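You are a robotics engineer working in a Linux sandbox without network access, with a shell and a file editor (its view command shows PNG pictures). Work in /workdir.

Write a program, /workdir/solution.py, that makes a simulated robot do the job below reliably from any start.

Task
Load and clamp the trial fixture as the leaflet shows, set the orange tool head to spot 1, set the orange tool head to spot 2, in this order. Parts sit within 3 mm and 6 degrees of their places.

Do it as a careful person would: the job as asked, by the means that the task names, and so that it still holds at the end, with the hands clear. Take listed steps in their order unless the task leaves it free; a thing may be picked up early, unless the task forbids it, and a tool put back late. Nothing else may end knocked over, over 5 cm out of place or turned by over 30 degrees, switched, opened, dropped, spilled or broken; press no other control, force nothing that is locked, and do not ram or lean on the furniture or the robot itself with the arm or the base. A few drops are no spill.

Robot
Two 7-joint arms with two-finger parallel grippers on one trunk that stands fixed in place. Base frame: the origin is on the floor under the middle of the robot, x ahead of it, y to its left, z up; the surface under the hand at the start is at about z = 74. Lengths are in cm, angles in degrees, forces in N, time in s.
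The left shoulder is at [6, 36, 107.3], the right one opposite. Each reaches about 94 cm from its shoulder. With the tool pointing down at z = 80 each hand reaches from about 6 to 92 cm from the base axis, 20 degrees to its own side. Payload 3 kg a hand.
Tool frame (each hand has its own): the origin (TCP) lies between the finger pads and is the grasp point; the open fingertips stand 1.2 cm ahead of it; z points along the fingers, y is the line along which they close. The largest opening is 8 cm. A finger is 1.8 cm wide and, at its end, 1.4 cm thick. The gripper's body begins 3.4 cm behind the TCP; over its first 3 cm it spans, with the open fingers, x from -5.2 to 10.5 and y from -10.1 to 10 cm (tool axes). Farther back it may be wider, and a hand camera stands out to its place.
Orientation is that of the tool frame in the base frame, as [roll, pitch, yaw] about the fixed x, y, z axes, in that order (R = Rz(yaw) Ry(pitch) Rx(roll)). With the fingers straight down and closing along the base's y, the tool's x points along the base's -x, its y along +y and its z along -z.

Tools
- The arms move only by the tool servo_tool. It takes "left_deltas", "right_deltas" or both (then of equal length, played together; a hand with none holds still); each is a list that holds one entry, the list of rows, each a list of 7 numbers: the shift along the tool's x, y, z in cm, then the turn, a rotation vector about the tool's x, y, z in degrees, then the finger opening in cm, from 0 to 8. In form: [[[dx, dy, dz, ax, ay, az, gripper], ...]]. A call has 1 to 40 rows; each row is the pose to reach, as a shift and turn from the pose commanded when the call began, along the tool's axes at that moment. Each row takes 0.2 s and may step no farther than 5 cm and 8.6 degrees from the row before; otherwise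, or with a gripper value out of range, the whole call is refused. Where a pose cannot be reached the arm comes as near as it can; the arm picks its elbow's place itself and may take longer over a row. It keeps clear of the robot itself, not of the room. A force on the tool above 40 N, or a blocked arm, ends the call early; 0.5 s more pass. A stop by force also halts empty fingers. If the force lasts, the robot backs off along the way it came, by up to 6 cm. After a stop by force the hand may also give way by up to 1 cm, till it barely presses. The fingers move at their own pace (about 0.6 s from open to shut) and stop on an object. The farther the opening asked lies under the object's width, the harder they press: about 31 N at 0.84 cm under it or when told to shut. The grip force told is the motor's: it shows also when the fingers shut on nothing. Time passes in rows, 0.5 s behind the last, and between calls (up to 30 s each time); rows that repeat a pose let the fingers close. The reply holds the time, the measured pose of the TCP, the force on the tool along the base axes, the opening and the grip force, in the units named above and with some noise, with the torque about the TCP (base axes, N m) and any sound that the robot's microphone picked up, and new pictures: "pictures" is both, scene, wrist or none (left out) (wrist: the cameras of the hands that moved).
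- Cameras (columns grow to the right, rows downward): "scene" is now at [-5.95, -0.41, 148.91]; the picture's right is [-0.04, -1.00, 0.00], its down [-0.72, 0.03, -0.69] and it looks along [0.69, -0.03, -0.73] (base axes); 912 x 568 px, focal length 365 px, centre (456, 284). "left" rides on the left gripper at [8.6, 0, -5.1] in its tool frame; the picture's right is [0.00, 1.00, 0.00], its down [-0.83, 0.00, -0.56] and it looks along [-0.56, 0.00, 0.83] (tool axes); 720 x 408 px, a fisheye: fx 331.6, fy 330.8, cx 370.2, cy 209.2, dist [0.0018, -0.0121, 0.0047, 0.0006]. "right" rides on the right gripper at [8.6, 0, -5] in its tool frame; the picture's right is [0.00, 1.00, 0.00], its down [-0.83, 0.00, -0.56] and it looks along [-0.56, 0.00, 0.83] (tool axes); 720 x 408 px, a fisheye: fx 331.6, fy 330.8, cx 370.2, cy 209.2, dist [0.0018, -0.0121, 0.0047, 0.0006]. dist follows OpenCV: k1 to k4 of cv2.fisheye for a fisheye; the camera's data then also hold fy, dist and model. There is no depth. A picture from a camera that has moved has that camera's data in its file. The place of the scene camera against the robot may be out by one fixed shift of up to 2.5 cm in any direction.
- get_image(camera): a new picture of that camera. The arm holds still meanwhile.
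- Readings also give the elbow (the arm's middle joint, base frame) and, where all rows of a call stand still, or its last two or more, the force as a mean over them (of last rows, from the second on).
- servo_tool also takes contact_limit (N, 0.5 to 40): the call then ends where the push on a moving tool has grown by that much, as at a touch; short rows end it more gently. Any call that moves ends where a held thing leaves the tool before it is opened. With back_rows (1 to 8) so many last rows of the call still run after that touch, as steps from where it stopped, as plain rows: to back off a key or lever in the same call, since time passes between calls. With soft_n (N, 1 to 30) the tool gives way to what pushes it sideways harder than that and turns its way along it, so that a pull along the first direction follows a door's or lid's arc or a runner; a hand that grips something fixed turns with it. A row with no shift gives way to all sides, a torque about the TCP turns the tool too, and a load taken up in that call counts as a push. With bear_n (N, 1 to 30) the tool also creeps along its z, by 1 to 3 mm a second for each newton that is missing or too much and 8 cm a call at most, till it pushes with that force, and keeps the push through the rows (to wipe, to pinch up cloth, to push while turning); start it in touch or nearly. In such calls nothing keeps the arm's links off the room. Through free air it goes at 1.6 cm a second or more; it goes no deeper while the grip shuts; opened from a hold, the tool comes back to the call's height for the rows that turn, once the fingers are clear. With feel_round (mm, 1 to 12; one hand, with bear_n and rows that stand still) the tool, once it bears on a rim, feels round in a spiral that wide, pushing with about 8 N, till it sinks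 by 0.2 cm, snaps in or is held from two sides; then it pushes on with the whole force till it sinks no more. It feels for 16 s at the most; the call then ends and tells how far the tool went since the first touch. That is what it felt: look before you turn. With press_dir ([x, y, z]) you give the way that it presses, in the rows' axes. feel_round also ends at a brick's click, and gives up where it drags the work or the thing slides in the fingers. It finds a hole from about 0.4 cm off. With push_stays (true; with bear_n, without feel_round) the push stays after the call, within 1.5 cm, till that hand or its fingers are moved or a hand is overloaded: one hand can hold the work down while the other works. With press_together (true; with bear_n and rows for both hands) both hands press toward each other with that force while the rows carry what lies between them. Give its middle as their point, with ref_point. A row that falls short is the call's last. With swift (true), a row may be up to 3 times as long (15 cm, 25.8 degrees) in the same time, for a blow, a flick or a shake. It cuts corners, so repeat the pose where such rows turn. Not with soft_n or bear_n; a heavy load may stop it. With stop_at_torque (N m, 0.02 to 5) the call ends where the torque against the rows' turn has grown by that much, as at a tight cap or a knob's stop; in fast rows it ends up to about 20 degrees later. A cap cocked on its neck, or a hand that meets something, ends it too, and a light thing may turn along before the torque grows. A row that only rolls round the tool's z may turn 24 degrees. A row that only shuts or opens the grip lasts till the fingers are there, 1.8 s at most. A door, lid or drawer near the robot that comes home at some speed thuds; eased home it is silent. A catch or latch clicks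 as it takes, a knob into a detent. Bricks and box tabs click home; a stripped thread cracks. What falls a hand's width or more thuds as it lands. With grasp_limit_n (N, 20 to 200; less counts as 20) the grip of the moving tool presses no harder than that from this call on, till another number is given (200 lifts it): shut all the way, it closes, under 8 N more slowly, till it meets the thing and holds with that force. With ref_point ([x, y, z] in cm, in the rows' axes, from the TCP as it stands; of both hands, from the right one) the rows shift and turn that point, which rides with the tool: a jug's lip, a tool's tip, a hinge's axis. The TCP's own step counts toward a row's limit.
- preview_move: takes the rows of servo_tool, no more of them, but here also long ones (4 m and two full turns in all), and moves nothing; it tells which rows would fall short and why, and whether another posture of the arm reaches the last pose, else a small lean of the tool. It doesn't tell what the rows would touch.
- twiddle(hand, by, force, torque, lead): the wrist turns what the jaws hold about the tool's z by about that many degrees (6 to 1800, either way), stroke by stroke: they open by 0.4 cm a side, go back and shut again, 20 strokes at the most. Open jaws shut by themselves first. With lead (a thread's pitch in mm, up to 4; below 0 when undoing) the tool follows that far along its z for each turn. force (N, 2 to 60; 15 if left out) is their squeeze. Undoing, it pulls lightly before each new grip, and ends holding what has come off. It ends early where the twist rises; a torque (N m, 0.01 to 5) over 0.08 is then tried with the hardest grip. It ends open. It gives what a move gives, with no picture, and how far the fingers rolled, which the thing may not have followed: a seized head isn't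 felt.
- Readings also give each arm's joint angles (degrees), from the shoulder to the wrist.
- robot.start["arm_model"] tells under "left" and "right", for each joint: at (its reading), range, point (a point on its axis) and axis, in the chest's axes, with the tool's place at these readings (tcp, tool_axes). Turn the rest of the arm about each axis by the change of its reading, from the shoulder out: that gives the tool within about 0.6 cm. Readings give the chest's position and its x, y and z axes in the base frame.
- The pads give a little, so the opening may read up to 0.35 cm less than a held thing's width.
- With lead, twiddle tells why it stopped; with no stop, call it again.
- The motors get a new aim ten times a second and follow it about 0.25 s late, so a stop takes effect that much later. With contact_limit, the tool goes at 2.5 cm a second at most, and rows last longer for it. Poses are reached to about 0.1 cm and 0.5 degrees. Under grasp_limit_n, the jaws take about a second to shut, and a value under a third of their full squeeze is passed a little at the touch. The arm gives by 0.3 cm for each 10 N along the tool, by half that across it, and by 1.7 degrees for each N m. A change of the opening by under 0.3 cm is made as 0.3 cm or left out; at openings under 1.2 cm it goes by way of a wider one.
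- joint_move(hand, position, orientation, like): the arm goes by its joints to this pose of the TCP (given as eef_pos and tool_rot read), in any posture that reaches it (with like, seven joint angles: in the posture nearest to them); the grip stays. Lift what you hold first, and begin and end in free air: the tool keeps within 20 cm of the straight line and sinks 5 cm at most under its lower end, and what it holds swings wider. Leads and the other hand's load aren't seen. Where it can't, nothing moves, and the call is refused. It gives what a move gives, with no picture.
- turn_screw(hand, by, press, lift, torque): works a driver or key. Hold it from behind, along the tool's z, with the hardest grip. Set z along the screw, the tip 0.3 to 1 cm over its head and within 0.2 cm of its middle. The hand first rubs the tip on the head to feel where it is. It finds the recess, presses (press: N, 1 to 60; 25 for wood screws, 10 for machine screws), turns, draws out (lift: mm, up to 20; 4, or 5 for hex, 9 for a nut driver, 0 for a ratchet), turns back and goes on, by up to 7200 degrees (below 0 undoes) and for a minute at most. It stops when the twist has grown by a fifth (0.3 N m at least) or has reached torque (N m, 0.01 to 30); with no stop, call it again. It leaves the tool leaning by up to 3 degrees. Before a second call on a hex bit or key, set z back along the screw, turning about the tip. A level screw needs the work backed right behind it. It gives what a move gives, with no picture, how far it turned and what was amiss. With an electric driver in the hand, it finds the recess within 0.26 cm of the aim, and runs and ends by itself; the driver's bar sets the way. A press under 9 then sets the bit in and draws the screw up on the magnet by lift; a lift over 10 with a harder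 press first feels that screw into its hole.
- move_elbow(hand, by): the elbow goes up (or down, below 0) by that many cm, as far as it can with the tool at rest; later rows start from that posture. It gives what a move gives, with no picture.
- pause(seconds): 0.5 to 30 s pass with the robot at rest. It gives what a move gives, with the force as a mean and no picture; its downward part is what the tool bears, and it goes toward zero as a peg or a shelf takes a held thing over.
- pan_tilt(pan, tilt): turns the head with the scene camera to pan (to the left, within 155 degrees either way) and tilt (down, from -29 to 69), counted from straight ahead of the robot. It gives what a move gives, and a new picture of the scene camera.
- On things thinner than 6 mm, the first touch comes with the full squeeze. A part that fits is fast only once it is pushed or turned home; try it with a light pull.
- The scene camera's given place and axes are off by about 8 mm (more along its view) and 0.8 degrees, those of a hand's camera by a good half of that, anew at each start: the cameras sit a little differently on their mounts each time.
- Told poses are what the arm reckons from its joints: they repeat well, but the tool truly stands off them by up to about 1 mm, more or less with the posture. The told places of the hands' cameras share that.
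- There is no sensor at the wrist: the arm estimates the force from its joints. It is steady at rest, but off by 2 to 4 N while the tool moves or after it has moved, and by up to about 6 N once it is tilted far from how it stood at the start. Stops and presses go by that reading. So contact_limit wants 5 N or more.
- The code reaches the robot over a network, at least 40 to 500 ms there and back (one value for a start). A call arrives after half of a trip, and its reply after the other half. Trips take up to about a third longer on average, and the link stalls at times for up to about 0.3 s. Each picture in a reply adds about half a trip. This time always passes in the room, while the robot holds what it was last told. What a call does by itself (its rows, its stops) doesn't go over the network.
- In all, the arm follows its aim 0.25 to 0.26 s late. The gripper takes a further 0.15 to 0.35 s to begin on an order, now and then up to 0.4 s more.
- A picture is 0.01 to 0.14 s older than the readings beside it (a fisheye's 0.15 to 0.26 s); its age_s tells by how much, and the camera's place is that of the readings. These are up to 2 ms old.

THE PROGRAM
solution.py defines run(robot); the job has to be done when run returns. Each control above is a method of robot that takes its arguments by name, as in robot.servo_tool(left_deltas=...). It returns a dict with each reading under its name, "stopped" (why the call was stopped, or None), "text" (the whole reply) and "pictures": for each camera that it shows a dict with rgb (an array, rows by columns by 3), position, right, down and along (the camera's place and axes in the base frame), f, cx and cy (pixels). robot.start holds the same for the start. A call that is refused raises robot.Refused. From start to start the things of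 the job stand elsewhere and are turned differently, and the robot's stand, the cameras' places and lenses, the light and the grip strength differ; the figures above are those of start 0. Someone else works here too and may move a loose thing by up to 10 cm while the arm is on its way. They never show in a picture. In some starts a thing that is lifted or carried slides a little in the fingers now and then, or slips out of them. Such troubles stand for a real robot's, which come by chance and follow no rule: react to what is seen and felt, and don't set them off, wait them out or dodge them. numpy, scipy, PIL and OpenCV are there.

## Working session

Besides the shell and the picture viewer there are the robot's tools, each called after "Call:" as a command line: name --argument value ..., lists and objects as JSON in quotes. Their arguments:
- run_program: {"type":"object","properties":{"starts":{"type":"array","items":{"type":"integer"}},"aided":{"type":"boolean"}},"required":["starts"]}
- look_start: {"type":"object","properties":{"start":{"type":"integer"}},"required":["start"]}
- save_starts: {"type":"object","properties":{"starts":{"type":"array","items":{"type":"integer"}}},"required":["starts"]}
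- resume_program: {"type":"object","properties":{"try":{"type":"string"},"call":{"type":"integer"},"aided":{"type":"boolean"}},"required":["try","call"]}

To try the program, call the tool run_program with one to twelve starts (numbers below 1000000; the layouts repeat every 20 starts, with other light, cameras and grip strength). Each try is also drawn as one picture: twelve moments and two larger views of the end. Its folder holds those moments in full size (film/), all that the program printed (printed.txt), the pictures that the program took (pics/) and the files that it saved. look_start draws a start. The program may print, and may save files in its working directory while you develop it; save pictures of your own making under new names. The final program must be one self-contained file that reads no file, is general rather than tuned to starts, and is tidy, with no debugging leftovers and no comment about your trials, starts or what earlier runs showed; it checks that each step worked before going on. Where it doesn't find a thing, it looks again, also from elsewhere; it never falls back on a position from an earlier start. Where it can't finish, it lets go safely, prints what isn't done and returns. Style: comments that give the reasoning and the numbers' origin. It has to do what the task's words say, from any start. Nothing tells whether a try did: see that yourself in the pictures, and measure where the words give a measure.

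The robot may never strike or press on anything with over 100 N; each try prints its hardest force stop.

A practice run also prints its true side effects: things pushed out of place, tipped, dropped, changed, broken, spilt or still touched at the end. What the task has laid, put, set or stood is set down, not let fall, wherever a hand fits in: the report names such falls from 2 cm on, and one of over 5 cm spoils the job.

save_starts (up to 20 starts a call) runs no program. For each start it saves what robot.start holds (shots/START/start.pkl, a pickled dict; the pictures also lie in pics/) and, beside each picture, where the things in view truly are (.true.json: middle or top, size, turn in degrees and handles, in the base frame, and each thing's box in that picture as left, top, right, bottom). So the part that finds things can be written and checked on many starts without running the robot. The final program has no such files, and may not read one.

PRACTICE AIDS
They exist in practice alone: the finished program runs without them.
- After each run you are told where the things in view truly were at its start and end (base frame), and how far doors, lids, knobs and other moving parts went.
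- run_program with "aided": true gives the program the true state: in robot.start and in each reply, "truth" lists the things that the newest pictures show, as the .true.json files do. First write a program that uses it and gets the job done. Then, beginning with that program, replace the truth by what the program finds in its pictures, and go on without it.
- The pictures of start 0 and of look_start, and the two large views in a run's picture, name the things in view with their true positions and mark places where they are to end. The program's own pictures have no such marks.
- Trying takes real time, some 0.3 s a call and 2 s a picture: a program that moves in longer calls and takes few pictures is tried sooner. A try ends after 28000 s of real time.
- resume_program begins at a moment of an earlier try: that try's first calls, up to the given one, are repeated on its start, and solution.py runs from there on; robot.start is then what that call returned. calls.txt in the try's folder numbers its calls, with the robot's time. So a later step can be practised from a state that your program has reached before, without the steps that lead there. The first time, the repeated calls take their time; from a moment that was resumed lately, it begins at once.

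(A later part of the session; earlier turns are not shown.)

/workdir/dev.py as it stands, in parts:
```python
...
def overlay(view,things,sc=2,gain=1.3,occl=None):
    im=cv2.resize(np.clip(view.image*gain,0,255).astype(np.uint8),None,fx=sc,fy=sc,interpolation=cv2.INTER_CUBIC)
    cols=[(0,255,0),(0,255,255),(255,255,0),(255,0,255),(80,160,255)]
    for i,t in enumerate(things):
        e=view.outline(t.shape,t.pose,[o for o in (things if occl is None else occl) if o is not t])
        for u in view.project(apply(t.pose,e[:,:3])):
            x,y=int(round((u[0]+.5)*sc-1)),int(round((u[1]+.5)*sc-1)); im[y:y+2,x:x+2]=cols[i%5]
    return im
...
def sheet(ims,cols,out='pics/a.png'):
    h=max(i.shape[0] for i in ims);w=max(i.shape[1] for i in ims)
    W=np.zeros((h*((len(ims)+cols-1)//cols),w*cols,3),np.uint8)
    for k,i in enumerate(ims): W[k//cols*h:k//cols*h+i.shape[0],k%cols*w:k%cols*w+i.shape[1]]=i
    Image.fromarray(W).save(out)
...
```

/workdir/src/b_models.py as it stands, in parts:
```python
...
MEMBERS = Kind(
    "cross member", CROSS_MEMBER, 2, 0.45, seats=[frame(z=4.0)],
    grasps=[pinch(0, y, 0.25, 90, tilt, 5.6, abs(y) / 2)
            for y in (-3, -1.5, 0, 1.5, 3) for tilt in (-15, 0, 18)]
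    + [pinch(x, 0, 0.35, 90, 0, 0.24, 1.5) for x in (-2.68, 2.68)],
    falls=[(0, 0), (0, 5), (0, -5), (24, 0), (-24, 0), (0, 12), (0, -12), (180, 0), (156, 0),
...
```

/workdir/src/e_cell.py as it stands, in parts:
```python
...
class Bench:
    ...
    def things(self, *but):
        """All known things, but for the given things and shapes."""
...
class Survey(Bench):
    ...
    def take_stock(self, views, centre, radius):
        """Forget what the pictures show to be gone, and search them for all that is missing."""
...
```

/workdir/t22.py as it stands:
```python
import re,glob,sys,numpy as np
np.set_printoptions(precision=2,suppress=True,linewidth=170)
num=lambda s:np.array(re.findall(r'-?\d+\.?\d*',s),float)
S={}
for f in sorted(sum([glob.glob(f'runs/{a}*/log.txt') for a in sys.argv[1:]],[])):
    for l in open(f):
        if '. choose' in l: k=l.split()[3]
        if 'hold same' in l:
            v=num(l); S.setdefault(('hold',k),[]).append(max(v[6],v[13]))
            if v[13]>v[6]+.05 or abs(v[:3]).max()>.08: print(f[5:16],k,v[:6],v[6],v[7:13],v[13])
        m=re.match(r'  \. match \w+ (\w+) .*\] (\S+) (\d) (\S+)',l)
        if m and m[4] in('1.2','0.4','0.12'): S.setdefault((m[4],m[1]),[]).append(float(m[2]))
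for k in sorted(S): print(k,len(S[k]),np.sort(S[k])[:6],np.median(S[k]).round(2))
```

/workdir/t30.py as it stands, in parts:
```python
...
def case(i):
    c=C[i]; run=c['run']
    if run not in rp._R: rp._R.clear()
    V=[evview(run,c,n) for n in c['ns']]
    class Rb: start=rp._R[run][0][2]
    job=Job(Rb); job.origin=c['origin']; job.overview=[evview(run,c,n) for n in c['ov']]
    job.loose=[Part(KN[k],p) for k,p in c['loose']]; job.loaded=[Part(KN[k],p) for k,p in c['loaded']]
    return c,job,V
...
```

```bash
cd /workdir && pkill -f t30.py; python t22.py 008 009 | tail -16; cat > t34.py <<'E'
from t30 import *
QUIET.discard('found')
c,job,V=case(18); job.take_stock(V[:2],c['centre'],12); job.take_stock(V,c['centre'],12)
p=[p for p in job.loose if p.kind is MEMBERS]
sheet([overlay(v,p,1,1.1,occl=job.things(*p))[::-1,::-1] for v in V],2)
E
python t34.py
```

```text
('0.12', 'bracket') 30 [0.69 0.72 0.72 0.72 0.72 0.73] 0.78
('0.12', 'member') 16 [0.6  0.67 0.69 0.69 0.7  0.71] 0.75
('0.12', 'nut') 69 [0.32 0.38 0.39 0.39 0.41 0.41] 0.51
('0.12', 'pin') 32 [0.48 0.5  0.5  0.5  0.52 0.53] 0.57
('0.4', 'bracket') 37 [0.56 0.56 0.57 0.57 0.58 0.64] 0.8
('0.4', 'member') 16 [0.57 0.6  0.68 0.69 0.71 0.72] 0.74
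('0.4', 'nut') 63 [0.5  0.55 0.57 0.59 0.6  0.62] 0.73
('0.4', 'pin') 33 [0.45 0.45 0.47 0.48 0.49 0.5 ] 0.6
('1.2', 'bracket') 37 [0.64 0.67 0.67 0.68 0.69 0.7 ] 0.81
('1.2', 'member') 16 [0.64 0.65 0.65 0.67 0.7  0.7 ] 0.72
('1.2', 'nut') 63 [0.53 0.54 0.56 0.56 0.56 0.56] 0.7
('1.2', 'pin') 33 [0.4  0.42 0.45 0.46 0.47 0.49] 0.58
('hold', 'bracket') 30 [0.74 0.76 0.77 0.77 0.78 0.79] 0.82
('hold', 'member') 17 [0.57 0.6  0.65 0.65 0.67 0.67] 0.77
('hold', 'nut') 60 [0.35 0.35 0.36 0.38 0.39 0.39] 0.48
('hold', 'pin') 35 [0.27 0.29 0.32 0.32 0.32 0.32] 0.46
  . found locating pin [70.29 15.69 77.77] 0.0 0.0 0.22
  . found locating pin [47.82 17.86 76.14] -0.0 0.0 0.19
  . found cross member [39.74 39.83 74.81] 0.1 0.0 0.34
  . found cross member [39.75 46.7  74.81] -0.32 0.0 0.28
  . found locating pin [69.69 15.89 77.77] 0.0 0.0 0.19
  . found locating pin [47.81 17.86 76.14] -0.0 0.0 0.19
  . found locating pin [69.61 10.93 77.77] -0.0 0.0 0.19
```

View /workdir/pics/a.png

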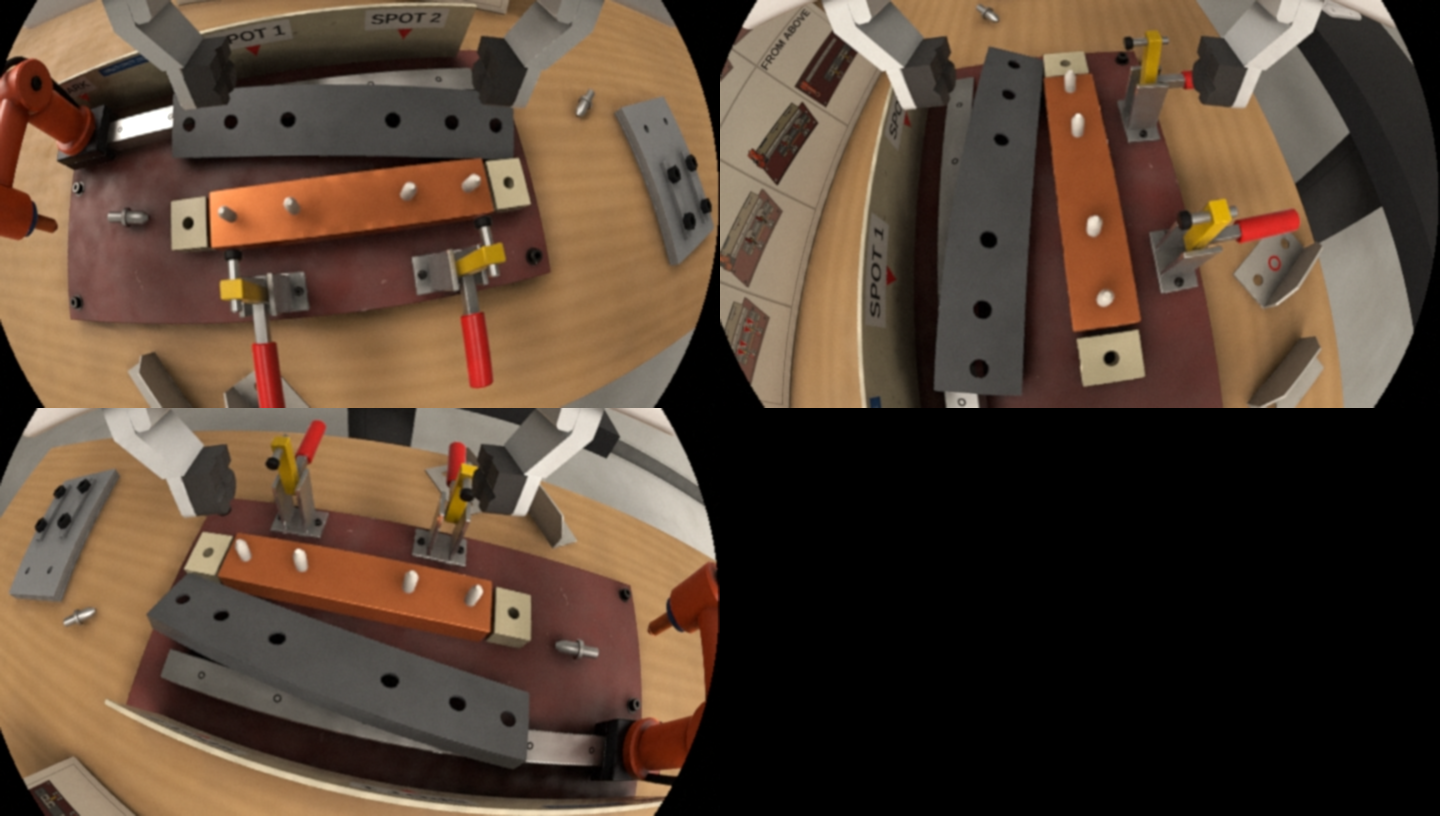

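```bash
cd /workdir && ls && cat mk.sh && wc -l src/*.py && cat src/a_geom.py
```

```text
ba.py
cam.py
cases10.pkl
dev.py
drop.py
ed.py
exp1.py
exp2.py
fake.py
found7.pkl
lay.py
lg.sh
lib0.py
m1.py
m2.py
m6left.npy
m6right.npy
mk.sh
mont.py
o1
o2
o3
par13.pkl
pics
poses13.pkl
poses7.pkl
rec.py
rp.py
runs
shots
solution.py
src
src_009
src_010
start0
t1.py
t10.py
t11.py
t12.py
t13.py
t14.py
t15.py
t16.py
t17.py
t18.py
t19.py
t2.py
t20.py
t21.py
t22.py
t23.py
t24.py
t25.py
t26.py
t27.py
t28.py
t29.py
t3.py
t30.py
t31.py
t32.py
t33.py
t34.py
t4.py
t5.py
t6.py
t7.py
t8.py
t9.py
tab.py
tab2.py
#!/bin/sh
# mk.sh [final]
cd /workdir; cat src/[a-y]_*.py > solution.py; [ "$1" = final ] || cat rec.py >> solution.py; python -c "import solution" && wc -l solution.py
  191 src/a_geom.py
  197 src/b_models.py
  288 src/c_vision.py
  152 src/d_hand.py
  451 src/e_cell.py
  317 src/f_job.py
 1596 total
"""Load and clamp the trial fixture, then set its tool head to spot 1 and to spot 2.

The leaflet's order: two locating pins (cone up) into the end blocks, the cross member (open
side up) over the pins, two seat brackets (upright at the back) over the studs, four weld nuts
over the studs, both toggle clamps shut.

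Every thing is modelled as a few convex solids. The same models serve to find a thing (their
edges are fitted to the pictures) and to keep the hands clear of it. The fits leave about half a
millimetre of play, far less than the cameras' mounting errors, so the hand cameras are first
calibrated on the fixture, and each part is aimed from one picture that shows both the held part
and its place. Lengths are in cm, angles in degrees, forces in N; poses are 4 x 4 matrices.
"""
import collections
import itertools

import cv2
import numpy as np
from scipy.spatial import ConvexHull
from scipy.spatial.transform import Rotation

TABLE_Z = 74.0  # the bench top, as the task gives it


class Failed(Exception):
    """A step did not work; the message says which."""


# --------------------------------------------------------------------------------- geometry

def frame(x=0.0, y=0.0, z=0.0, yaw=0.0, pitch=0.0, roll=0.0):
    pose = np.eye(4)
    pose[:3, :3] = Rotation.from_euler("xyz", [roll, pitch, yaw], degrees=True).as_matrix()
    pose[:3, 3] = x, y, z
    return pose


def twist(delta):
    """The pose given by a shift and a rotation vector."""
    pose = np.eye(4)
    pose[:3, :3] = cv2.Rodrigues(np.radians(np.asarray(delta[3:6], float)))[0]
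    pose[:3, 3] = delta[:3]
    return pose


def untwist(pose):
    return np.r_[pose[:3, 3], Rotation.from_matrix(pose[:3, :3]).as_rotvec(degrees=True)]


inv = np.linalg.inv
norm = np.linalg.norm


def apply(pose, points):
    return np.asarray(points, float) @ pose[:3, :3].T + pose[:3, 3]


def raised(pose, height):
    return frame(z=height) @ pose


def resting(pose, points):
    """The pose, shifted so that these points of its frame stand on the origin."""
    points = apply(pose, points)
    return frame(*-points.mean(0)[:2], -points[:, 2].min()) @ pose


def yaw_of(pose):
    """The heading of a pose, read from its y axis, which stays level when a thing pitches."""
    return np.degrees(np.arctan2(-pose[0, 1], pose[1, 1]))


def lean_of(pose):
    """The angle of a pose's z axis from upright."""
    return np.degrees(np.arccos(np.clip(pose[2, 2], -1, 1)))


def gap(a, b):
    """Distance and angle between two poses."""
    delta = untwist(inv(a) @ b)
    return norm(delta[:3]), norm(delta[3:])


def box(xs, ys, zs):
    return np.array(list(itertools.product(xs, ys, zs)), float)


def circle(x, y, z, radius, sides=24, phase=0.0):
    angle = np.radians(phase + np.arange(sides) * 360 / sides)
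    return np.c_[x + radius * np.cos(angle), y + radius * np.sin(angle), np.full(sides, z)]


def lathe(x, y, profile, sides=24, phase=0.0):
    """A round solid about a vertical axis, from (height, radius) pairs."""
    return np.vstack([circle(x, y, z, radius, sides, phase) for z, radius in profile])


class Shape:
    """A union of convex solids, with closed lines (holes, paint) marked on their faces.

    A mark runs anticlockwise as seen from outside. Each row of `edges` is a short piece of an
    edge: its middle, its extent, and the normals of the two faces that meet there.
    """

    def __init__(self, solids, marks=(), spacing=0.3):
        edges, planes = [], []

        def sample(a, b, left, right):
            count = max(1, round(norm(b - a) / spacing))
            for k in range(count):
                edges.append(np.r_[a + (b - a) * (k + 0.5) / count, (b - a) / count, left, right])

        for corners in solids:
            hull = ConvexHull(corners)
            planes.append(np.unique(hull.equations.round(5) + 0.0, axis=0))
            normals = hull.equations[:, :3]
            for i, neighbours in enumerate(hull.neighbors):
                for j in neighbours:
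                    if j > i and normals[i] @ normals[j] < 0.9999:
                        a, b = np.intersect1d(hull.simplices[i], hull.simplices[j])
                        sample(corners[a], corners[b], normals[i], normals[j])
        solid_edges = len(edges)
        for line in marks:
            normal = np.cross(line[1] - line[0], line[2] - line[1])
            for a, b in zip(line, np.roll(line, -1, 0)):
                sample(a, b, normal / norm(normal), normal / norm(normal))
        self.solids, self.marks = solids, marks
        self.edges = np.array(edges)
        self.marked = np.arange(len(edges)) >= solid_edges
        # Faces that meet at under 32 degrees stand for a curved surface: only its outline shows.
        self.smooth = ((self.edges[:, 6:9] * self.edges[:, 9:]).sum(1) > 0.85) & ~self.marked
        self.planes = np.vstack(planes)
        self.first_plane = np.cumsum([0] + [len(p) for p in planes[:-1]])
        self.corners = np.vstack(solids)
        self.low, self.high = self.corners.min(0), self.corners.max(0)
        self.middle = (self.low + self.high) / 2

    def distance(self, points):
        """How far points lie outside the shape (a little too short off its corners)."""
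        beyond = points @ self.planes[:, :3].T + self.planes[:, 3]
        return np.maximum.reduceat(beyond, self.first_plane, axis=1).min(1)

    def hides(self, eye, points):
        """Whether the line from each point to the eye passes through the shape."""
        if ((np.minimum(eye, points.min(0)) > self.high)
                | (np.maximum(eye, points.max(0)) < self.low)).any():
            return np.zeros(len(points), bool)
        # Solids shrink by 0.3 mm here, so that they do not hide what lies on their own faces.
        start = points @ self.planes[:, :3].T + self.planes[:, 3] + 0.03
        rate = (eye - points) @ self.planes[:, :3].T + 1e-9
        crossing = -start / rate
        enter = np.maximum.reduceat(np.where(rate < 0, crossing, 0), self.first_plane, axis=1)
        leave = np.minimum.reduceat(np.where(rate > 0, crossing, 1), self.first_plane, axis=1)
        return (np.maximum(enter, 0) < np.minimum(leave, 1)).any(1)

    def skin(self, step):
        """Points about `step` apart all over the shape but for its holes, for clearance checks."""
        points = [corners.mean(0) for corners in self.solids]
        for corners in self.solids:
            for a, b, c in corners[ConvexHull(corners).simplices]:
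                n = int(max(norm(b - a), norm(c - a), norm(c - b)) / step) + 1
                points += [a + (i * (b - a) + j * (c - a)) / n
                           for i in range(n + 1) for j in range(n + 1 - i)]
        points = np.vstack([self.corners, points])
        for rim in self.marks:
            centre = rim.mean(0)
            points = points[norm((points - centre)[:, :2], axis=1) > norm(rim[0] - centre) + 0.2]
        return points[np.unique((points / step).round(), axis=0, return_index=True)[1]]


class Thing:
    def __init__(self, shape, pose):
        self.shape, self.pose = shape, pose

    @property
    def middle(self):
        return apply(self.pose, self.shape.middle)


def clearance(points, poses, things, enough=3.0, floor=TABLE_Z):
    """For each pose, how near the points come to the things or the bench (up to `enough`)."""
    points = np.array([apply(pose, points) for pose in poses])
    least = np.minimum(enough, points[..., 2] - floor)
    for thing in things:
        corners = apply(thing.pose, thing.shape.corners)
        near = np.ones(least.shape, bool)
        for axis, (low, high) in enumerate(zip(corners.min(0) - enough, corners.max(0) + enough)):
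            near &= (points[..., axis] > low) & (points[..., axis] < high)
        if near.any():
            distance = thing.shape.distance(apply(inv(thing.pose), points[near]))
            least[near] = np.minimum(least[near], distance)
    return least.min(1)
```

```bash
cd /workdir && cat src/b_models.py src/c_vision.py
```

```text
# ----------------------------------------------------------------------------------- models
# Sizes are measured from calibrated pictures. The fixture's frame lies on the bench under the
# middle of the copper bar: x towards the rail, y to the left along the bar.

BORES = (12.8, -12.8)            # y of the pins' bores
SPOTS = (6.5, -6.5)              # y of spots 1 and 2, and of the brackets and clamps
STUDS = (8.9, 4.1, -4.1, -8.9)   # y of the studs
PARK = 25.5                      # y of the parked tool head
PLATE_TOP, BLOCK_TOP, BAR_TOP, STUD_TOP = 1.6, 3.6, 3.9, 6.1
CLAMP_PIVOT = (-5.9, 6.6)        # x and z
CLAMP_OPEN = 85.0                # the lever's angle from upright when open

FIXTURE = Shape(
    [box((-8.0, 15.0), (-16.4, 29.4), (0, PLATE_TOP)),
     box((-2.15, 2.15), (-10.65, 10.65), (PLATE_TOP, BAR_TOP)),
     box((8.85, 11.15), (-12.45, 28.5), (PLATE_TOP, 3.5)),                        # rail
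     box((14.0, 14.3), (-12.45, 28.5), (PLATE_TOP, 8.65))]                        # spot scale
    + [box((-2, 2), (y - 1.6, y + 1.6), (PLATE_TOP, BLOCK_TOP)) for y in BORES]
    + [lathe(0, y, [(BAR_TOP, 0.46), (5.5, 0.46), (STUD_TOP, 0.2)], 12) for y in STUDS]
    + [box((-7.4, -4.4), (y - 2.4, y + 2.4), (PLATE_TOP, 1.9)) for y in SPOTS]    # clamp feet
    + [box((-7.1, -4.7), (y + side * 0.75, y + side * 1.05), (1.9, 7.3))          # clamp cheeks
       for y in SPOTS for side in (-1, 1)]
    + [lathe(-5.9, y + side * 1.7, [(1.9, 0.33), (2.2, 0.33)], 12)                # clamp bolts
       for y in SPOTS for side in (-1, 1)]
    + [lathe(x, y, [(PLATE_TOP, 0.53), (2.4, 0.53)], 12)                          # screw heads
       for x in (-6.4, 5.4) for y in (-14.8, 27.8)],
    [circle(0, y, BLOCK_TOP, 0.515) for y in BORES]
    + [np.array([[14, y + 0.65, 5.85], [14, y, 4.5], [14, y - 0.65, 5.85]]) for y in SPOTS],
    spacing=0.4)

# A shut clamp's lever about its pivot: arm, spindle, rubber foot, handle bar and red grip.
LEVER = Shape([box((-0.5, 4.9), (-0.6, 0.6), (-0.45, 0.45)),
               lathe(4.4, 0, [(-1.5, 0.25), (1.1, 0.25)], 12),
               lathe(4.4, 0, [(-2.0, 0.5), (-1.5, 0.5)], 12),
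               box((-0.5, 0.5), (-0.4, 0.4), (0.45, 3.1)),
               lathe(0, 0, [(3.1, 0.8), (7.9, 0.8)], 16)], spacing=0.4)

# The tool head, with y = 0 at its middle: carriage, column, elbow, arm, head, tip and knob.
KNOB = (0.3, 17.4)  # x of the black knob, and the height at which it is held
TOOL_HEAD = Shape([box((7.6, 12.4), (-2.6, 2.6), (2.0, 5.0)),
                   lathe(10, 0, [(5.0, 2.1), (13.0, 2.1)], 16),
                   apply(frame(10, 0, 13.6, roll=90), lathe(0, 0, [(-2.2, 2.2), (2.2, 2.2)], 16)),
                   apply(frame(0, 0, 13.5, pitch=90), lathe(0, 0, [(1.8, 1.2), (8.5, 1.5)], 16)),
                   lathe(KNOB[0], 0, [(11.0, 1.8), (14.9, 1.8)], 16),
                   lathe(KNOB[0], 0, [(6.7, 0.3), (7.2, 0.6), (11.0, 0.6)], 12),
                   lathe(KNOB[0], 0, [(14.9, 1.1), (18.9, 1.1)], 16)], spacing=0.5)

# The loose parts, each with its origin under its middle as it stands in the fixture.
PIN = Shape([lathe(0, 0, [(0, 0.48), (1.8, 0.48)]),
             lathe(0, 0, [(1.8, 0.88), (2.2, 0.88)]),
             lathe(0, 0, [(2.2, 0.59), (3.68, 0.59), (4.3, 0.25)])], spacing=0.2)

CROSS_MEMBER = Shape([box((-2.65, 2.65), (-14.5, 14.5), (0, 0.2)),
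                      box((-2.8, -2.56), (-14.5, 14.5), (0, 1.63)),
                      box((2.56, 2.8), (-14.5, 14.5), (0, 1.63))],
                     [circle(0, y, 0.2, 0.65) for y in BORES + STUDS], spacing=0.5)

BRACKET = Shape([box((-2.1, 2.0), (-3.8, 3.8), (0, 0.25)),
                 np.vstack([box((1.97, 2.2), (-3.8, 3.8), (0, 2.4)),
                            box((1.97, 2.2), (-2.4, 2.4), (4.03,))])],
                [circle(0, y, 0.25, 0.53) for y in (-2.4, 2.4)]
                + [circle(0.3, 0, 0.25, radius) for radius in (0.445, 0.72)])

NUT_HEIGHT = 0.95
NUT = Shape([lathe(0, 0, [(0, 1.097), (NUT_HEIGHT, 1.097)], 6)],  # 1.9 across the flats, along y
            [circle(0, 0, NUT_HEIGHT, 0.5, 16)], spacing=0.2)

BOARD_TOP, RIB_TOP = 1.7, 2.6
BOARD = Shape([box((-10, 10), (-6.2, 6.2), (0, BOARD_TOP))]
              + [box((-8, 2), (y - 0.55, y + 0.55), (BOARD_TOP, RIB_TOP)) for y in (-3, 3)],
              [circle(6.5, y, BOARD_TOP, 0.53) for y in (-3, 3)], spacing=0.5)

# The leaflet's stand: a card that leans back by 30 degrees.
LEAFLET = Shape([apply(frame(pitch=30), box((0, 0.2), (-21, 21), (0, 30.6)))], spacing=1.0)

# One finger, from its pad outwards along y (tip, then the flared root), in the tool's axes.
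FINGER = Shape([box((-0.92, 0.92), (0, 1.4), (-0.55, 1.2)),
                np.vstack([box((-0.92, 0.92), (0.8, 1.6), (-0.45,)),
                           box((-1.1, 1.1), (1.2, 2.7), (-1.8, -3.6))])])

# The black pads of the wide open fingers as the hand's camera sees them.
PADS = Shape([box((-0.955, 0.955), (4.17 * side, 4.895 * side), (-0.47, 0.94))
              for side in (-1, 1)], spacing=0.15)

# The gripper's housing, the box on its back, the camera with its stalk, and the wrist.
PALM = Shape([np.vstack([box((-1.8, 1.8), (-9.3, 9.3), (-3.4,)),
                         box((-2.0, 2.0), (-10.1, 10.1), (-4.5,)),
                         box((-3.1, 3.1), (-10.1, 10.1), (-10.5,))]),
              box((-5.2, -2.7), (-1.7, 1.7), (-8.5, -4.4)),
              apply(frame(9.0, 0, -6.3, pitch=-34), box((-1.3, 1.3), (-1.3, 1.3), (-1.6, 1.3))),
              apply(frame(5.3, 0, -8.0, pitch=-22), box((-2.8, 2.8), (-0.6, 0.6), (-0.6, 0.6))),
              lathe(0, 0, [(-10.5, 5.0), (-28, 6.0)], 12)])

PALM_SKIN, FINGER_SKIN = PALM.skin(1.1), FINGER.skin(0.6)


def fingers(pose, width):
    return [Thing(FINGER, pose @ frame(yaw=yaw) @ frame(y=width / 2)) for yaw in (0, 180)]


def finger_points(width):
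    return np.vstack([apply(finger.pose, FINGER_SKIN) for finger in fingers(np.eye(4), width)])


def tool(x, y, z, yaw=0.0, tilt=0.0):
    """A tool pose. At yaw 0 the fingers close along y and the camera is on the robot's side.

    Tilt raises the camera, which looks straight down at 34 degrees.
    """
    return frame(x, y, z, yaw, tilt) @ np.diag([-1.0, 1.0, -1.0, 1.0])


class Grasp:
    """A way to hold a part: the tool's pose in the part's frame, and the part's width there."""

    def __init__(self, pose, width, cost=0.0):
        self.pose, self.width, self.cost = pose, width, cost

    def opening(self, skew=0):
        """The opening to take it or let go of it. A tilted finger spans 2.8 cm of a skew wall."""
        return min(8.0, self.width + 1.4 + 2.8 * np.tan(np.radians(abs(skew))))


def pinch(x, y, tips, yaw, tilt, width, cost=0.0):
    """The grasp whose fingertips come down to the height `tips`. Upright ones are preferred."""
    lean = np.radians(abs(tilt))
    return Grasp(tool(x, y, tips + 1.2 * np.cos(lean) + 0.9 * np.sin(lean), yaw, tilt), width,
                 cost + lean * (1 if tilt > 0 else 3))


class Kind:
    """A kind of thing that lies loose on the bench.

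    symmetry: how many turns about the vertical are alike (24 stands for round)
    proof: the agreement from which a match counts, midway between real ones and look-alikes
    seats: where such parts belong, in the fixture's frame
    grasps: the ways to hold one that stands upright
    falls: the pitch and roll in which one may come to lie after a slip, the likeliest first
    waists: where a fallen one can be pinched, closing along the y axis of each
    steady: the lean from which one safely drops back onto its foot
    """

    def __init__(self, name, shape, symmetry, proof, seats=(), grasps=(), falls=(), waists=(),
                 steady=25):
        self.name, self.shape, self.proof = name, shape, proof
        self.turns = [frame(yaw=360 * k / symmetry) for k in range(symmetry)]
        self.round = symmetry == 24
        self.seats, self.grasps = seats, grasps
        self.falls, self.waists, self.steady = falls, waists, steady
        self.size = shape.high - shape.low
        self.small = max(self.size) < 5
        self.yaw_step = min(12, 70 / max(self.size))  # a turn that shifts its ends by 6 mm
        self.skin = shape.skin(0.6) if seats else None


class Part(Thing):
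    def __init__(self, kind, pose):
        super().__init__(kind.shape, pose)
        self.kind = kind


# A pin is held just above its collar, the cross member across its middle (or, where there is no
# room for that, by one wall), a bracket by its upright and a nut by two flats. Tilted and
# off-centre grasps keep the wide palm off the clamps.
# A fallen pin lies on its collar and its tip, and one that leans by 12 degrees topples.
PINS = Kind(
    "locating pin", PIN, 24, 0.3, seats=[frame(0, y, BLOCK_TOP - 1.8) for y in BORES],
    grasps=[pinch(x, 0, 2.4, 0, tilt, 1.15) for x, tilt in ((0, 0), (0, 15), (0.3, 20), (0.3, 35))],
    falls=[(pitch, 0) for pitch in (101, 75, 126, 48, 22)],
    waists=[Grasp(frame(z=3.75), 1.15), Grasp(frame(z=2.0), 1.76), Grasp(frame(z=0.5), 0.96),
            Grasp(frame(z=2.15, roll=90), 4.3, 2)], steady=7)
MEMBERS = Kind(
    "cross member", CROSS_MEMBER, 2, 0.45, seats=[frame(z=4.0)],
    grasps=[pinch(0, y, 0.25, 90, tilt, 5.6, abs(y) / 2)
            for y in (-3, -1.5, 0, 1.5, 3) for tilt in (-15, 0, 18)]
    + [pinch(x, 0, 0.35, 90, 0, 0.24, 1.5) for x in (-2.68, 2.68)],
    falls=[(0, 0), (0, 5), (0, -5), (24, 0), (-24, 0), (0, 12), (0, -12), (180, 0), (156, 0),
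           (-156, 0)],
    waists=[Grasp(frame(x, y, 1.1, 90), width) for y in (-2, 0, 2)
            for x, width in ((0, 5.6), (-2.68, 0.24), (2.68, 0.24))])
BRACKETS = Kind(
    "seat bracket", BRACKET, 1, 0.48, seats=[frame(0, y, 4.2) for y in SPOTS],
    grasps=[pinch(2.08, y, tips, yaw, tilt, 0.23, abs(y) / 8 + tips - 2.1)
            for y in (-2, -1, 0, 1, 2) for tips in (2.1, 2.7) for yaw in (-90, 90)
            for tilt in (-18, 0, 18, 35, 50)],
    falls=[(24, 0), (-24, 0), (0, 18), (0, -18), (90, 0), (55, 0), (-135, 0), (0, 40), (0, -40)],
    waists=[Grasp(frame(2.08, y, 3.0, 90), 0.23) for y in (-2, 0, 2)]
    + [Grasp(frame(-1.2, 0, 0.12, roll=90), 0.25), Grasp(frame(1.5, 0, 0.6), 7.6)], steady=40)
NUTS = Kind(
    "weld nut", NUT, 6, 0.45, seats=[frame(0, y, 4.45) for y in STUDS],
    grasps=[pinch(0, 0, 0.15, 0, 0, 1.9)],
    falls=[(0, 30), (30, 0), (0, 90), (0, 60), (60, 0)],
    waists=[Grasp(frame(z=0.5), 1.9), Grasp(frame(z=0.5, yaw=30), 2.1),
            Grasp(frame(z=0.5, roll=90), NUT_HEIGHT)], steady=40)
BOARDS = Kind("parts board", BOARD, 1, 0.42)
LEAFLETS = Kind("leaflet", LEAFLET, 1, 0.3)

# ----------------------------------------------------------------------------------- vision

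# Colours as (log R/G, log G/B), which shade does not change. A camera's colour cast shifts them
# all alike, so it is read off the bench's wood.
WOOD = np.array([0.28, 0.39])
GREY = np.array([0.0, 0.0])
MAROON = np.array([0.55, 0.05])


def sample(image, pixels):
    """The image's values at pixel positions of shape (rows, columns, 2); zero outside it."""
    pixels = pixels.astype(np.float32)
    return cv2.remap(image, pixels[..., 0], pixels[..., 1], cv2.INTER_LINEAR)


def camera_pose(picture):
    u, _, vt = np.linalg.svd(np.transpose([picture[k] for k in ("right", "down", "along")]))
    pose = frame(*picture["position"])
    pose[:3, :3] = u @ vt
    return pose


class View:
    """A picture with its camera. `screens` are the things in front of the lens (the fingers)."""

    def __init__(self, picture, pose, screens=()):
        self.pose = pose
        self.screens = list(screens)
        self.focal = np.array([picture["f"], picture.get("fy", picture["f"])])
        self.centre = np.array([picture["cx"], picture["cy"]])
        self.fisheye = picture["dist"] if picture.get("model") == "fisheye" else None
        rgb = np.asarray(picture["rgb"], np.float32)
        self.image = cv2.GaussianBlur(rgb, (0, 0), 0.7)
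        rows, columns = np.indices(rgb.shape[:2])
        self.valid = np.zeros(rgb.shape[:2], np.float32)
        self.valid[3:-3, 3:-3] = 1
        if self.fisheye is not None:  # the lens's image circle ends at about 61 degrees
            radius = np.hypot(columns - self.centre[0], rows - self.centre[1])
            self.valid[radius > 1.05 * self.focal[0]] = 0
        dx = cv2.Sobel(self.image, -1, 1, 0, scale=1 / 8)
        dy = cv2.Sobel(self.image, -1, 0, 1, scale=1 / 8)
        xx, yy, xy = (dx * dx).mean(2), (dy * dy).mean(2), (dx * dy).mean(2)
        # Most of a picture is flat, so the median slope measures the grain.
        self.grain = max(0.5, float(np.sqrt(np.median((xx + yy)[self.valid > 0]))))
        # The edge field: direction as a doubled angle, length near 1 on any clear edge.
        field = np.dstack([xx - yy, 2 * xy]) / (xx + yy + (3 * self.grain) ** 2)[..., None]
        self._fields = {0: field * self.valid[..., None]}
        self._chroma = None

    def project(self, points, camera=None):
        local = apply(inv(self.pose if camera is None else camera), points)
        radius = norm(local[..., :2], axis=-1) + 1e-9
        if self.fisheye is None:
            scale = 1 / np.maximum(local[..., 2], 1e-3)
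        else:
            angle = np.arctan2(radius, local[..., 2])
            scale = angle * np.polyval([*self.fisheye[::-1], 1], angle ** 2) / radius
        return self.centre + self.focal * local[..., :2] * scale[..., None]

    def sees(self, points, things=()):
        seen = sample(self.valid, self.project(points)[None])[0] > 0.99
        for thing in [*self.screens, *things]:
            if seen.any():
                back = inv(thing.pose)
                seen[seen] = ~thing.shape.hides(apply(back, self.pose[:3, 3]),
                                                apply(back, points[seen]))
        return seen

    def outline(self, shape, pose, things=()):
        """The pieces of a shape's edges that show in this picture, in the shape's frame."""
        edges = shape.edges
        to_eye = apply(inv(pose), self.pose[:3, 3]) - edges[:, :3]
        left, right = (to_eye * edges[:, 6:9]).sum(1) > 0, (to_eye * edges[:, 9:]).sum(1) > 0
        edges = edges[np.where(shape.smooth, left ^ right, left | right)]
        return edges[self.sees(apply(pose, edges[:, :3]), [Thing(shape, pose), *things]), :6]

    def trace(self, edges, pose):
        """Where pieces of edge fall: pixels, normals, and weights (less when under 3 px long)."""
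        pixels = self.project(apply(pose, edges[:, :3]))
        along = self.project(apply(pose, edges[:, :3] + 0.01 * edges[:, 3:6])) - pixels
        length = norm(along, axis=1) + 1e-12
        normals = np.c_[along[:, 1], -along[:, 0]] / length[:, None]
        return pixels, normals, np.minimum(1, 100 * length / 3)

    def support(self, pixels, normals, blur=0):
        """From -1 to 1: whether the picture has edges with these normals at these pixels."""
        if blur not in self._fields:
            # Blurring spreads an edge that is some 4 px wide; the gain restores its height.
            self._fields[blur] = (cv2.GaussianBlur(self._fields[0], (0, 0), blur)
                                  * np.float32(np.hypot(1, blur / 2)))
        doubled = np.c_[normals[:, 0] ** 2 - normals[:, 1] ** 2, 2 * normals.prod(1)]
        return (sample(self._fields[blur], pixels) * doubled).sum(-1)

    def nearest_edges(self, pixels, normals, reach):
        """For each pixel the best edge along its normal, near and strong, and a weight for it."""
        steps = np.arange(-2 * reach - 1.5, 2 * reach + 1.6, 0.5)
        line = pixels[:, None] + steps[:, None] * normals[:, None]
        aside = normals[:, None, ::-1] * [1, -1]
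        profile = sum(sample(self.image, line + k * aside) for k in (-1, 0, 1)) / 3
        slope = np.sqrt(((profile[:, 2:] - profile[:, :-2]) ** 2).mean(2))
        before, here, after, steps = slope[:, :-2], slope[:, 1:-1], slope[:, 2:], steps[2:-2]
        clear = here ** 2 / (here ** 2 + (3 * self.grain) ** 2) * (here >= before) * (here > after)
        best = (clear * np.sqrt(here) * np.exp(-0.5 * (steps / reach) ** 2)).argmax(1)
        before, here, after, clear = (a[np.arange(len(best)), best]
                                      for a in (before, here, after, clear))
        peak = np.clip(0.25 * (after - before) / (2 * here - before - after + 1e-6), -0.25, 0.25)
        return pixels + (steps[best] + peak)[:, None] * normals, clear

    @property
    def chroma(self):
        if self._chroma is None:
            logs = np.log(cv2.GaussianBlur(self.image, (0, 0), 0.8) + 4)
            chroma = logs[..., :2] - logs[..., 1:]
            lit = chroma[::3, ::3][self.image[::3, ::3, 0] > 60]
            wood = WOOD
            for window in (0.2, 0.15, 0.1):
                near = lit[norm(lit - wood, axis=1) < window]
                if len(near) > 0.05 * len(lit):
                    wood = np.median(near, axis=0)
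            self._chroma = (chroma - wood + WOOD).astype(np.float32)
        return self._chroma

    def likeness(self, colour):
        """From 0 to 1 for each pixel: this colour rather than the other two."""
        share = np.ones(self.valid.shape, np.float32)
        for other in (WOOD, GREY, MAROON):
            if other is not colour:
                way = (self.chroma - other) @ (colour - other) / norm(colour - other) ** 2
                # Bright steel mirrors the bench, so half the way to grey already counts in full.
                share = np.minimum(share, np.clip((way - 0.2) / 0.3, 0, 1))
        return share.astype(np.float32)

    def uncovered(self, things):
        """1 where the picture shows something other than these things or the fingers."""
        mask = self.valid.copy()
        for thing in [*self.screens, *things]:
            for corners in thing.shape.solids:
                # The lens bends straight edges: take the outline in a flat projection first.
                local = apply(inv(self.pose) @ thing.pose, corners)
                flat = local[:, :2] / np.maximum(local[:, 2:], 0.5)
                ring = local[cv2.convexHull(flat.astype(np.float32), returnPoints=False)[:, 0]]
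                ring[:, 2] = np.maximum(ring[:, 2], 0.5)
                ring = np.linspace(ring, np.roll(ring, -1, 0), 12, axis=1).reshape(-1, 3)
                cv2.fillPoly(mask, [self.project(ring, np.eye(4)).round().astype(np.int32)], 0)
        return cv2.erode(mask, np.ones((5, 5), np.uint8))


def agreement(shape, pose, views, things=()):
    """How well the pictures bear out a shape's edges: about 0.7 where it is, 0 where it isn't."""
    total, count = 0.0, 8.0  # the start value keeps a glimpse of a few edges from counting much
    for view in views:
        edges = view.outline(shape, pose, things)
        if len(edges):
            pixels, normals, weights = view.trace(edges, pose)
            total += view.support(pixels[None], normals)[0] @ weights
            count += weights.sum()
    return total / count


def best_views(views, shape, pose, things, count):
    """The pictures that show most of a shape from nearest, of those that show a fair part."""
    points = apply(pose, shape.edges[::1 + len(shape.edges) // 25, :3])
    shares = [view.sees(points, things).mean() for view in views]
    merits = [share ** 2 / norm(view.pose[:3, 3] - pose[:3, 3])
              for view, share in zip(views, shares)]
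    fair = 0.1 if shape is LEAFLET else 0.3  # pictures of the bench show only the leaflet's foot
    return [views[k] for k in np.argsort(merits)[::-1][:count] if shares[k] > fair]


def scan(shape, poses, views, things, span, step, axes=np.eye(3)[:2]):
    """Slide a shape from each pose over a grid along two axes, and return where it fits best."""
    line = np.arange(-round(span / step), round(span / step) + 1) * step
    shifts = np.array(list(itertools.product(line, line)))
    scores = []
    for pose in poses:
        total, count = np.zeros(len(shifts)), 8.0
        for view in views:
            edges = view.outline(shape, pose, things)
            edges = edges[::1 + len(edges) // 300]
            if len(edges):
                pixels, normals, weights = view.trace(edges, pose)
                points = apply(pose, edges[:, :3])
                rates = np.array([view.project(points + a / 2) - view.project(points - a / 2)
                                  for a in axes])
                blur = int(min(6, 0.5 * step * np.median(norm(rates, axis=2).max(0))))
                shifted = pixels + np.tensordot(shifts, rates, 1)
                total += view.support(shifted, normals, blur) @ weights
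                count += weights.sum()
        scores.append(total / count)
    start, shift = np.unravel_index(np.argmax(scores), np.shape(scores))
    return frame(*shifts[shift] @ axes) @ poses[start]


def fit(shape, views, model, spread, things=(), reaches=(3, 2, 1.2, 1)):
    """Fit parameters so that a shape's edges fall on the pictures' edges.

    model(x) gives the shape's pose and each view's camera pose; `spread` is how far each
    parameter is expected to lie from zero, which holds those that the pictures leave open.
    """
    spread = np.asarray(spread, float)
    x = np.zeros(len(spread))
    stored = [view.pose for view in views]
    outlines = None
    for reach in reaches:
        pose, cameras = model(x)
        for view, camera in zip(views, cameras):
            view.pose = camera
        if outlines is None or reach >= 2:
            outlines = [view.outline(shape, pose, things) for view in views]
        matches = []
        for k, (view, edges) in enumerate(zip(views, outlines)):
            if len(edges):
                pixels, normals, weights = view.trace(edges, pose)
                found, clear = view.nearest_edges(pixels, normals, reach)
                # Errors along an edge go together: a picture counts as 60 points good to 0.5 px.
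                weights = weights * clear * 4 * min(1, 60 / weights.sum())
                matches.append((k, edges[:, :3], found, normals, weights))
        if not matches:
            break

        def misses(values):
            pose, cameras = model(values)
            return np.concatenate([
                ((views[k].project(apply(pose, points), cameras[k]) - found) * normals).sum(1)
                for k, points, found, normals, _ in matches])

        miss = misses(x)
        slopes = np.array([misses(x + 0.01 * unit) - miss for unit in np.eye(len(x))]).T / 0.01
        weights = np.concatenate([match[4] for match in matches])
        change = np.zeros(len(x))
        for scale in (1.5, 1, 0.7, 0.5, 0.5):  # outliers count less and less
            robust = weights / (1 + ((miss + slopes @ change) / (scale * reach)) ** 2)
            change = -np.linalg.solve(slopes.T * robust @ slopes + np.diag(spread ** -2),
                                      slopes.T @ (robust * miss) + x / spread ** 2)
        x = x + change
    for view, camera in zip(views, stored):
        view.pose = camera
    return x


def refine(shape, pose, views, spread, things=(), about=None, reaches=(3, 2, 1.2, 1)):
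    """Fit a shape's pose. `spread` holds shifts and turns in the frame `about`."""
    about = frame(*apply(pose, shape.middle)) if about is None else about
    local, cameras = inv(about) @ pose, [view.pose for view in views]

    def model(x):
        return about @ twist(x) @ local, cameras

    return model(fit(shape, views, model, spread, things, reaches))[0]


def plan_view(views, things, colour, centre, half, step):
    """A map from above of where a level plane shows a colour (1), others (-1) or nothing (0)."""
    line = np.arange(-half, half + step / 2, step)
    grid = np.stack(np.meshgrid(line, line, [0], indexing="ij"), -1)[:, :, 0] + centre
    total, count = np.zeros(grid.shape[:2]), 1e-9
    for view in views:
        pixels = view.project(grid)
        seen = sample(view.uncovered(things), pixels) / norm(grid - view.pose[:3, 3], axis=2) ** 3
        total += seen * (2 * sample(view.likeness(colour), pixels) - 1)
        count += seen
    return total / count, grid


def patches(views, things, colour, size, centre, half, count):
    """Poses of the best rectangles of a colour and size that have another colour round them."""
    size = size[:2]
    step = np.clip(min(size) / 8, 0.2, 1.0)
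    image, grid = plan_view(views, things, colour, centre, half, step)
    rim = max(0.8, 2 * step)
    reach = int((norm(size) / 2 + rim) / step) + 1
    x, y = np.mgrid[-reach:reach + 1, -reach:reach + 1] * step
    yaws = np.arange(0, 180, np.clip(120 / max(size), 3, 20))
    scores = []
    for yaw in np.radians(yaws):
        beyond = np.maximum(abs(x * np.cos(yaw) + y * np.sin(yaw)) - size[0] / 2,
                            abs(y * np.cos(yaw) - x * np.sin(yaw)) - size[1] / 2)
        inside, around = beyond <= 0, (beyond > 0.2) & (beyond <= rim + 0.2)
        scores.append(cv2.filter2D(image, -1, inside / inside.sum() - 0.7 * around / around.sum()))
    best, turn = np.max(scores, 0), np.argmax(scores, 0)
    found = []
    while len(found) < count and best.max() > 0:  # bare bench scores -0.3, a perfect patch 1.7
        at = np.unravel_index(best.argmax(), best.shape)
        found.append(frame(*grid[at], yaw=yaws[turn[at]]))
        best[norm(grid - grid[at], axis=2) < max(1.8, min(size) / 2)] = 0
    return found
```

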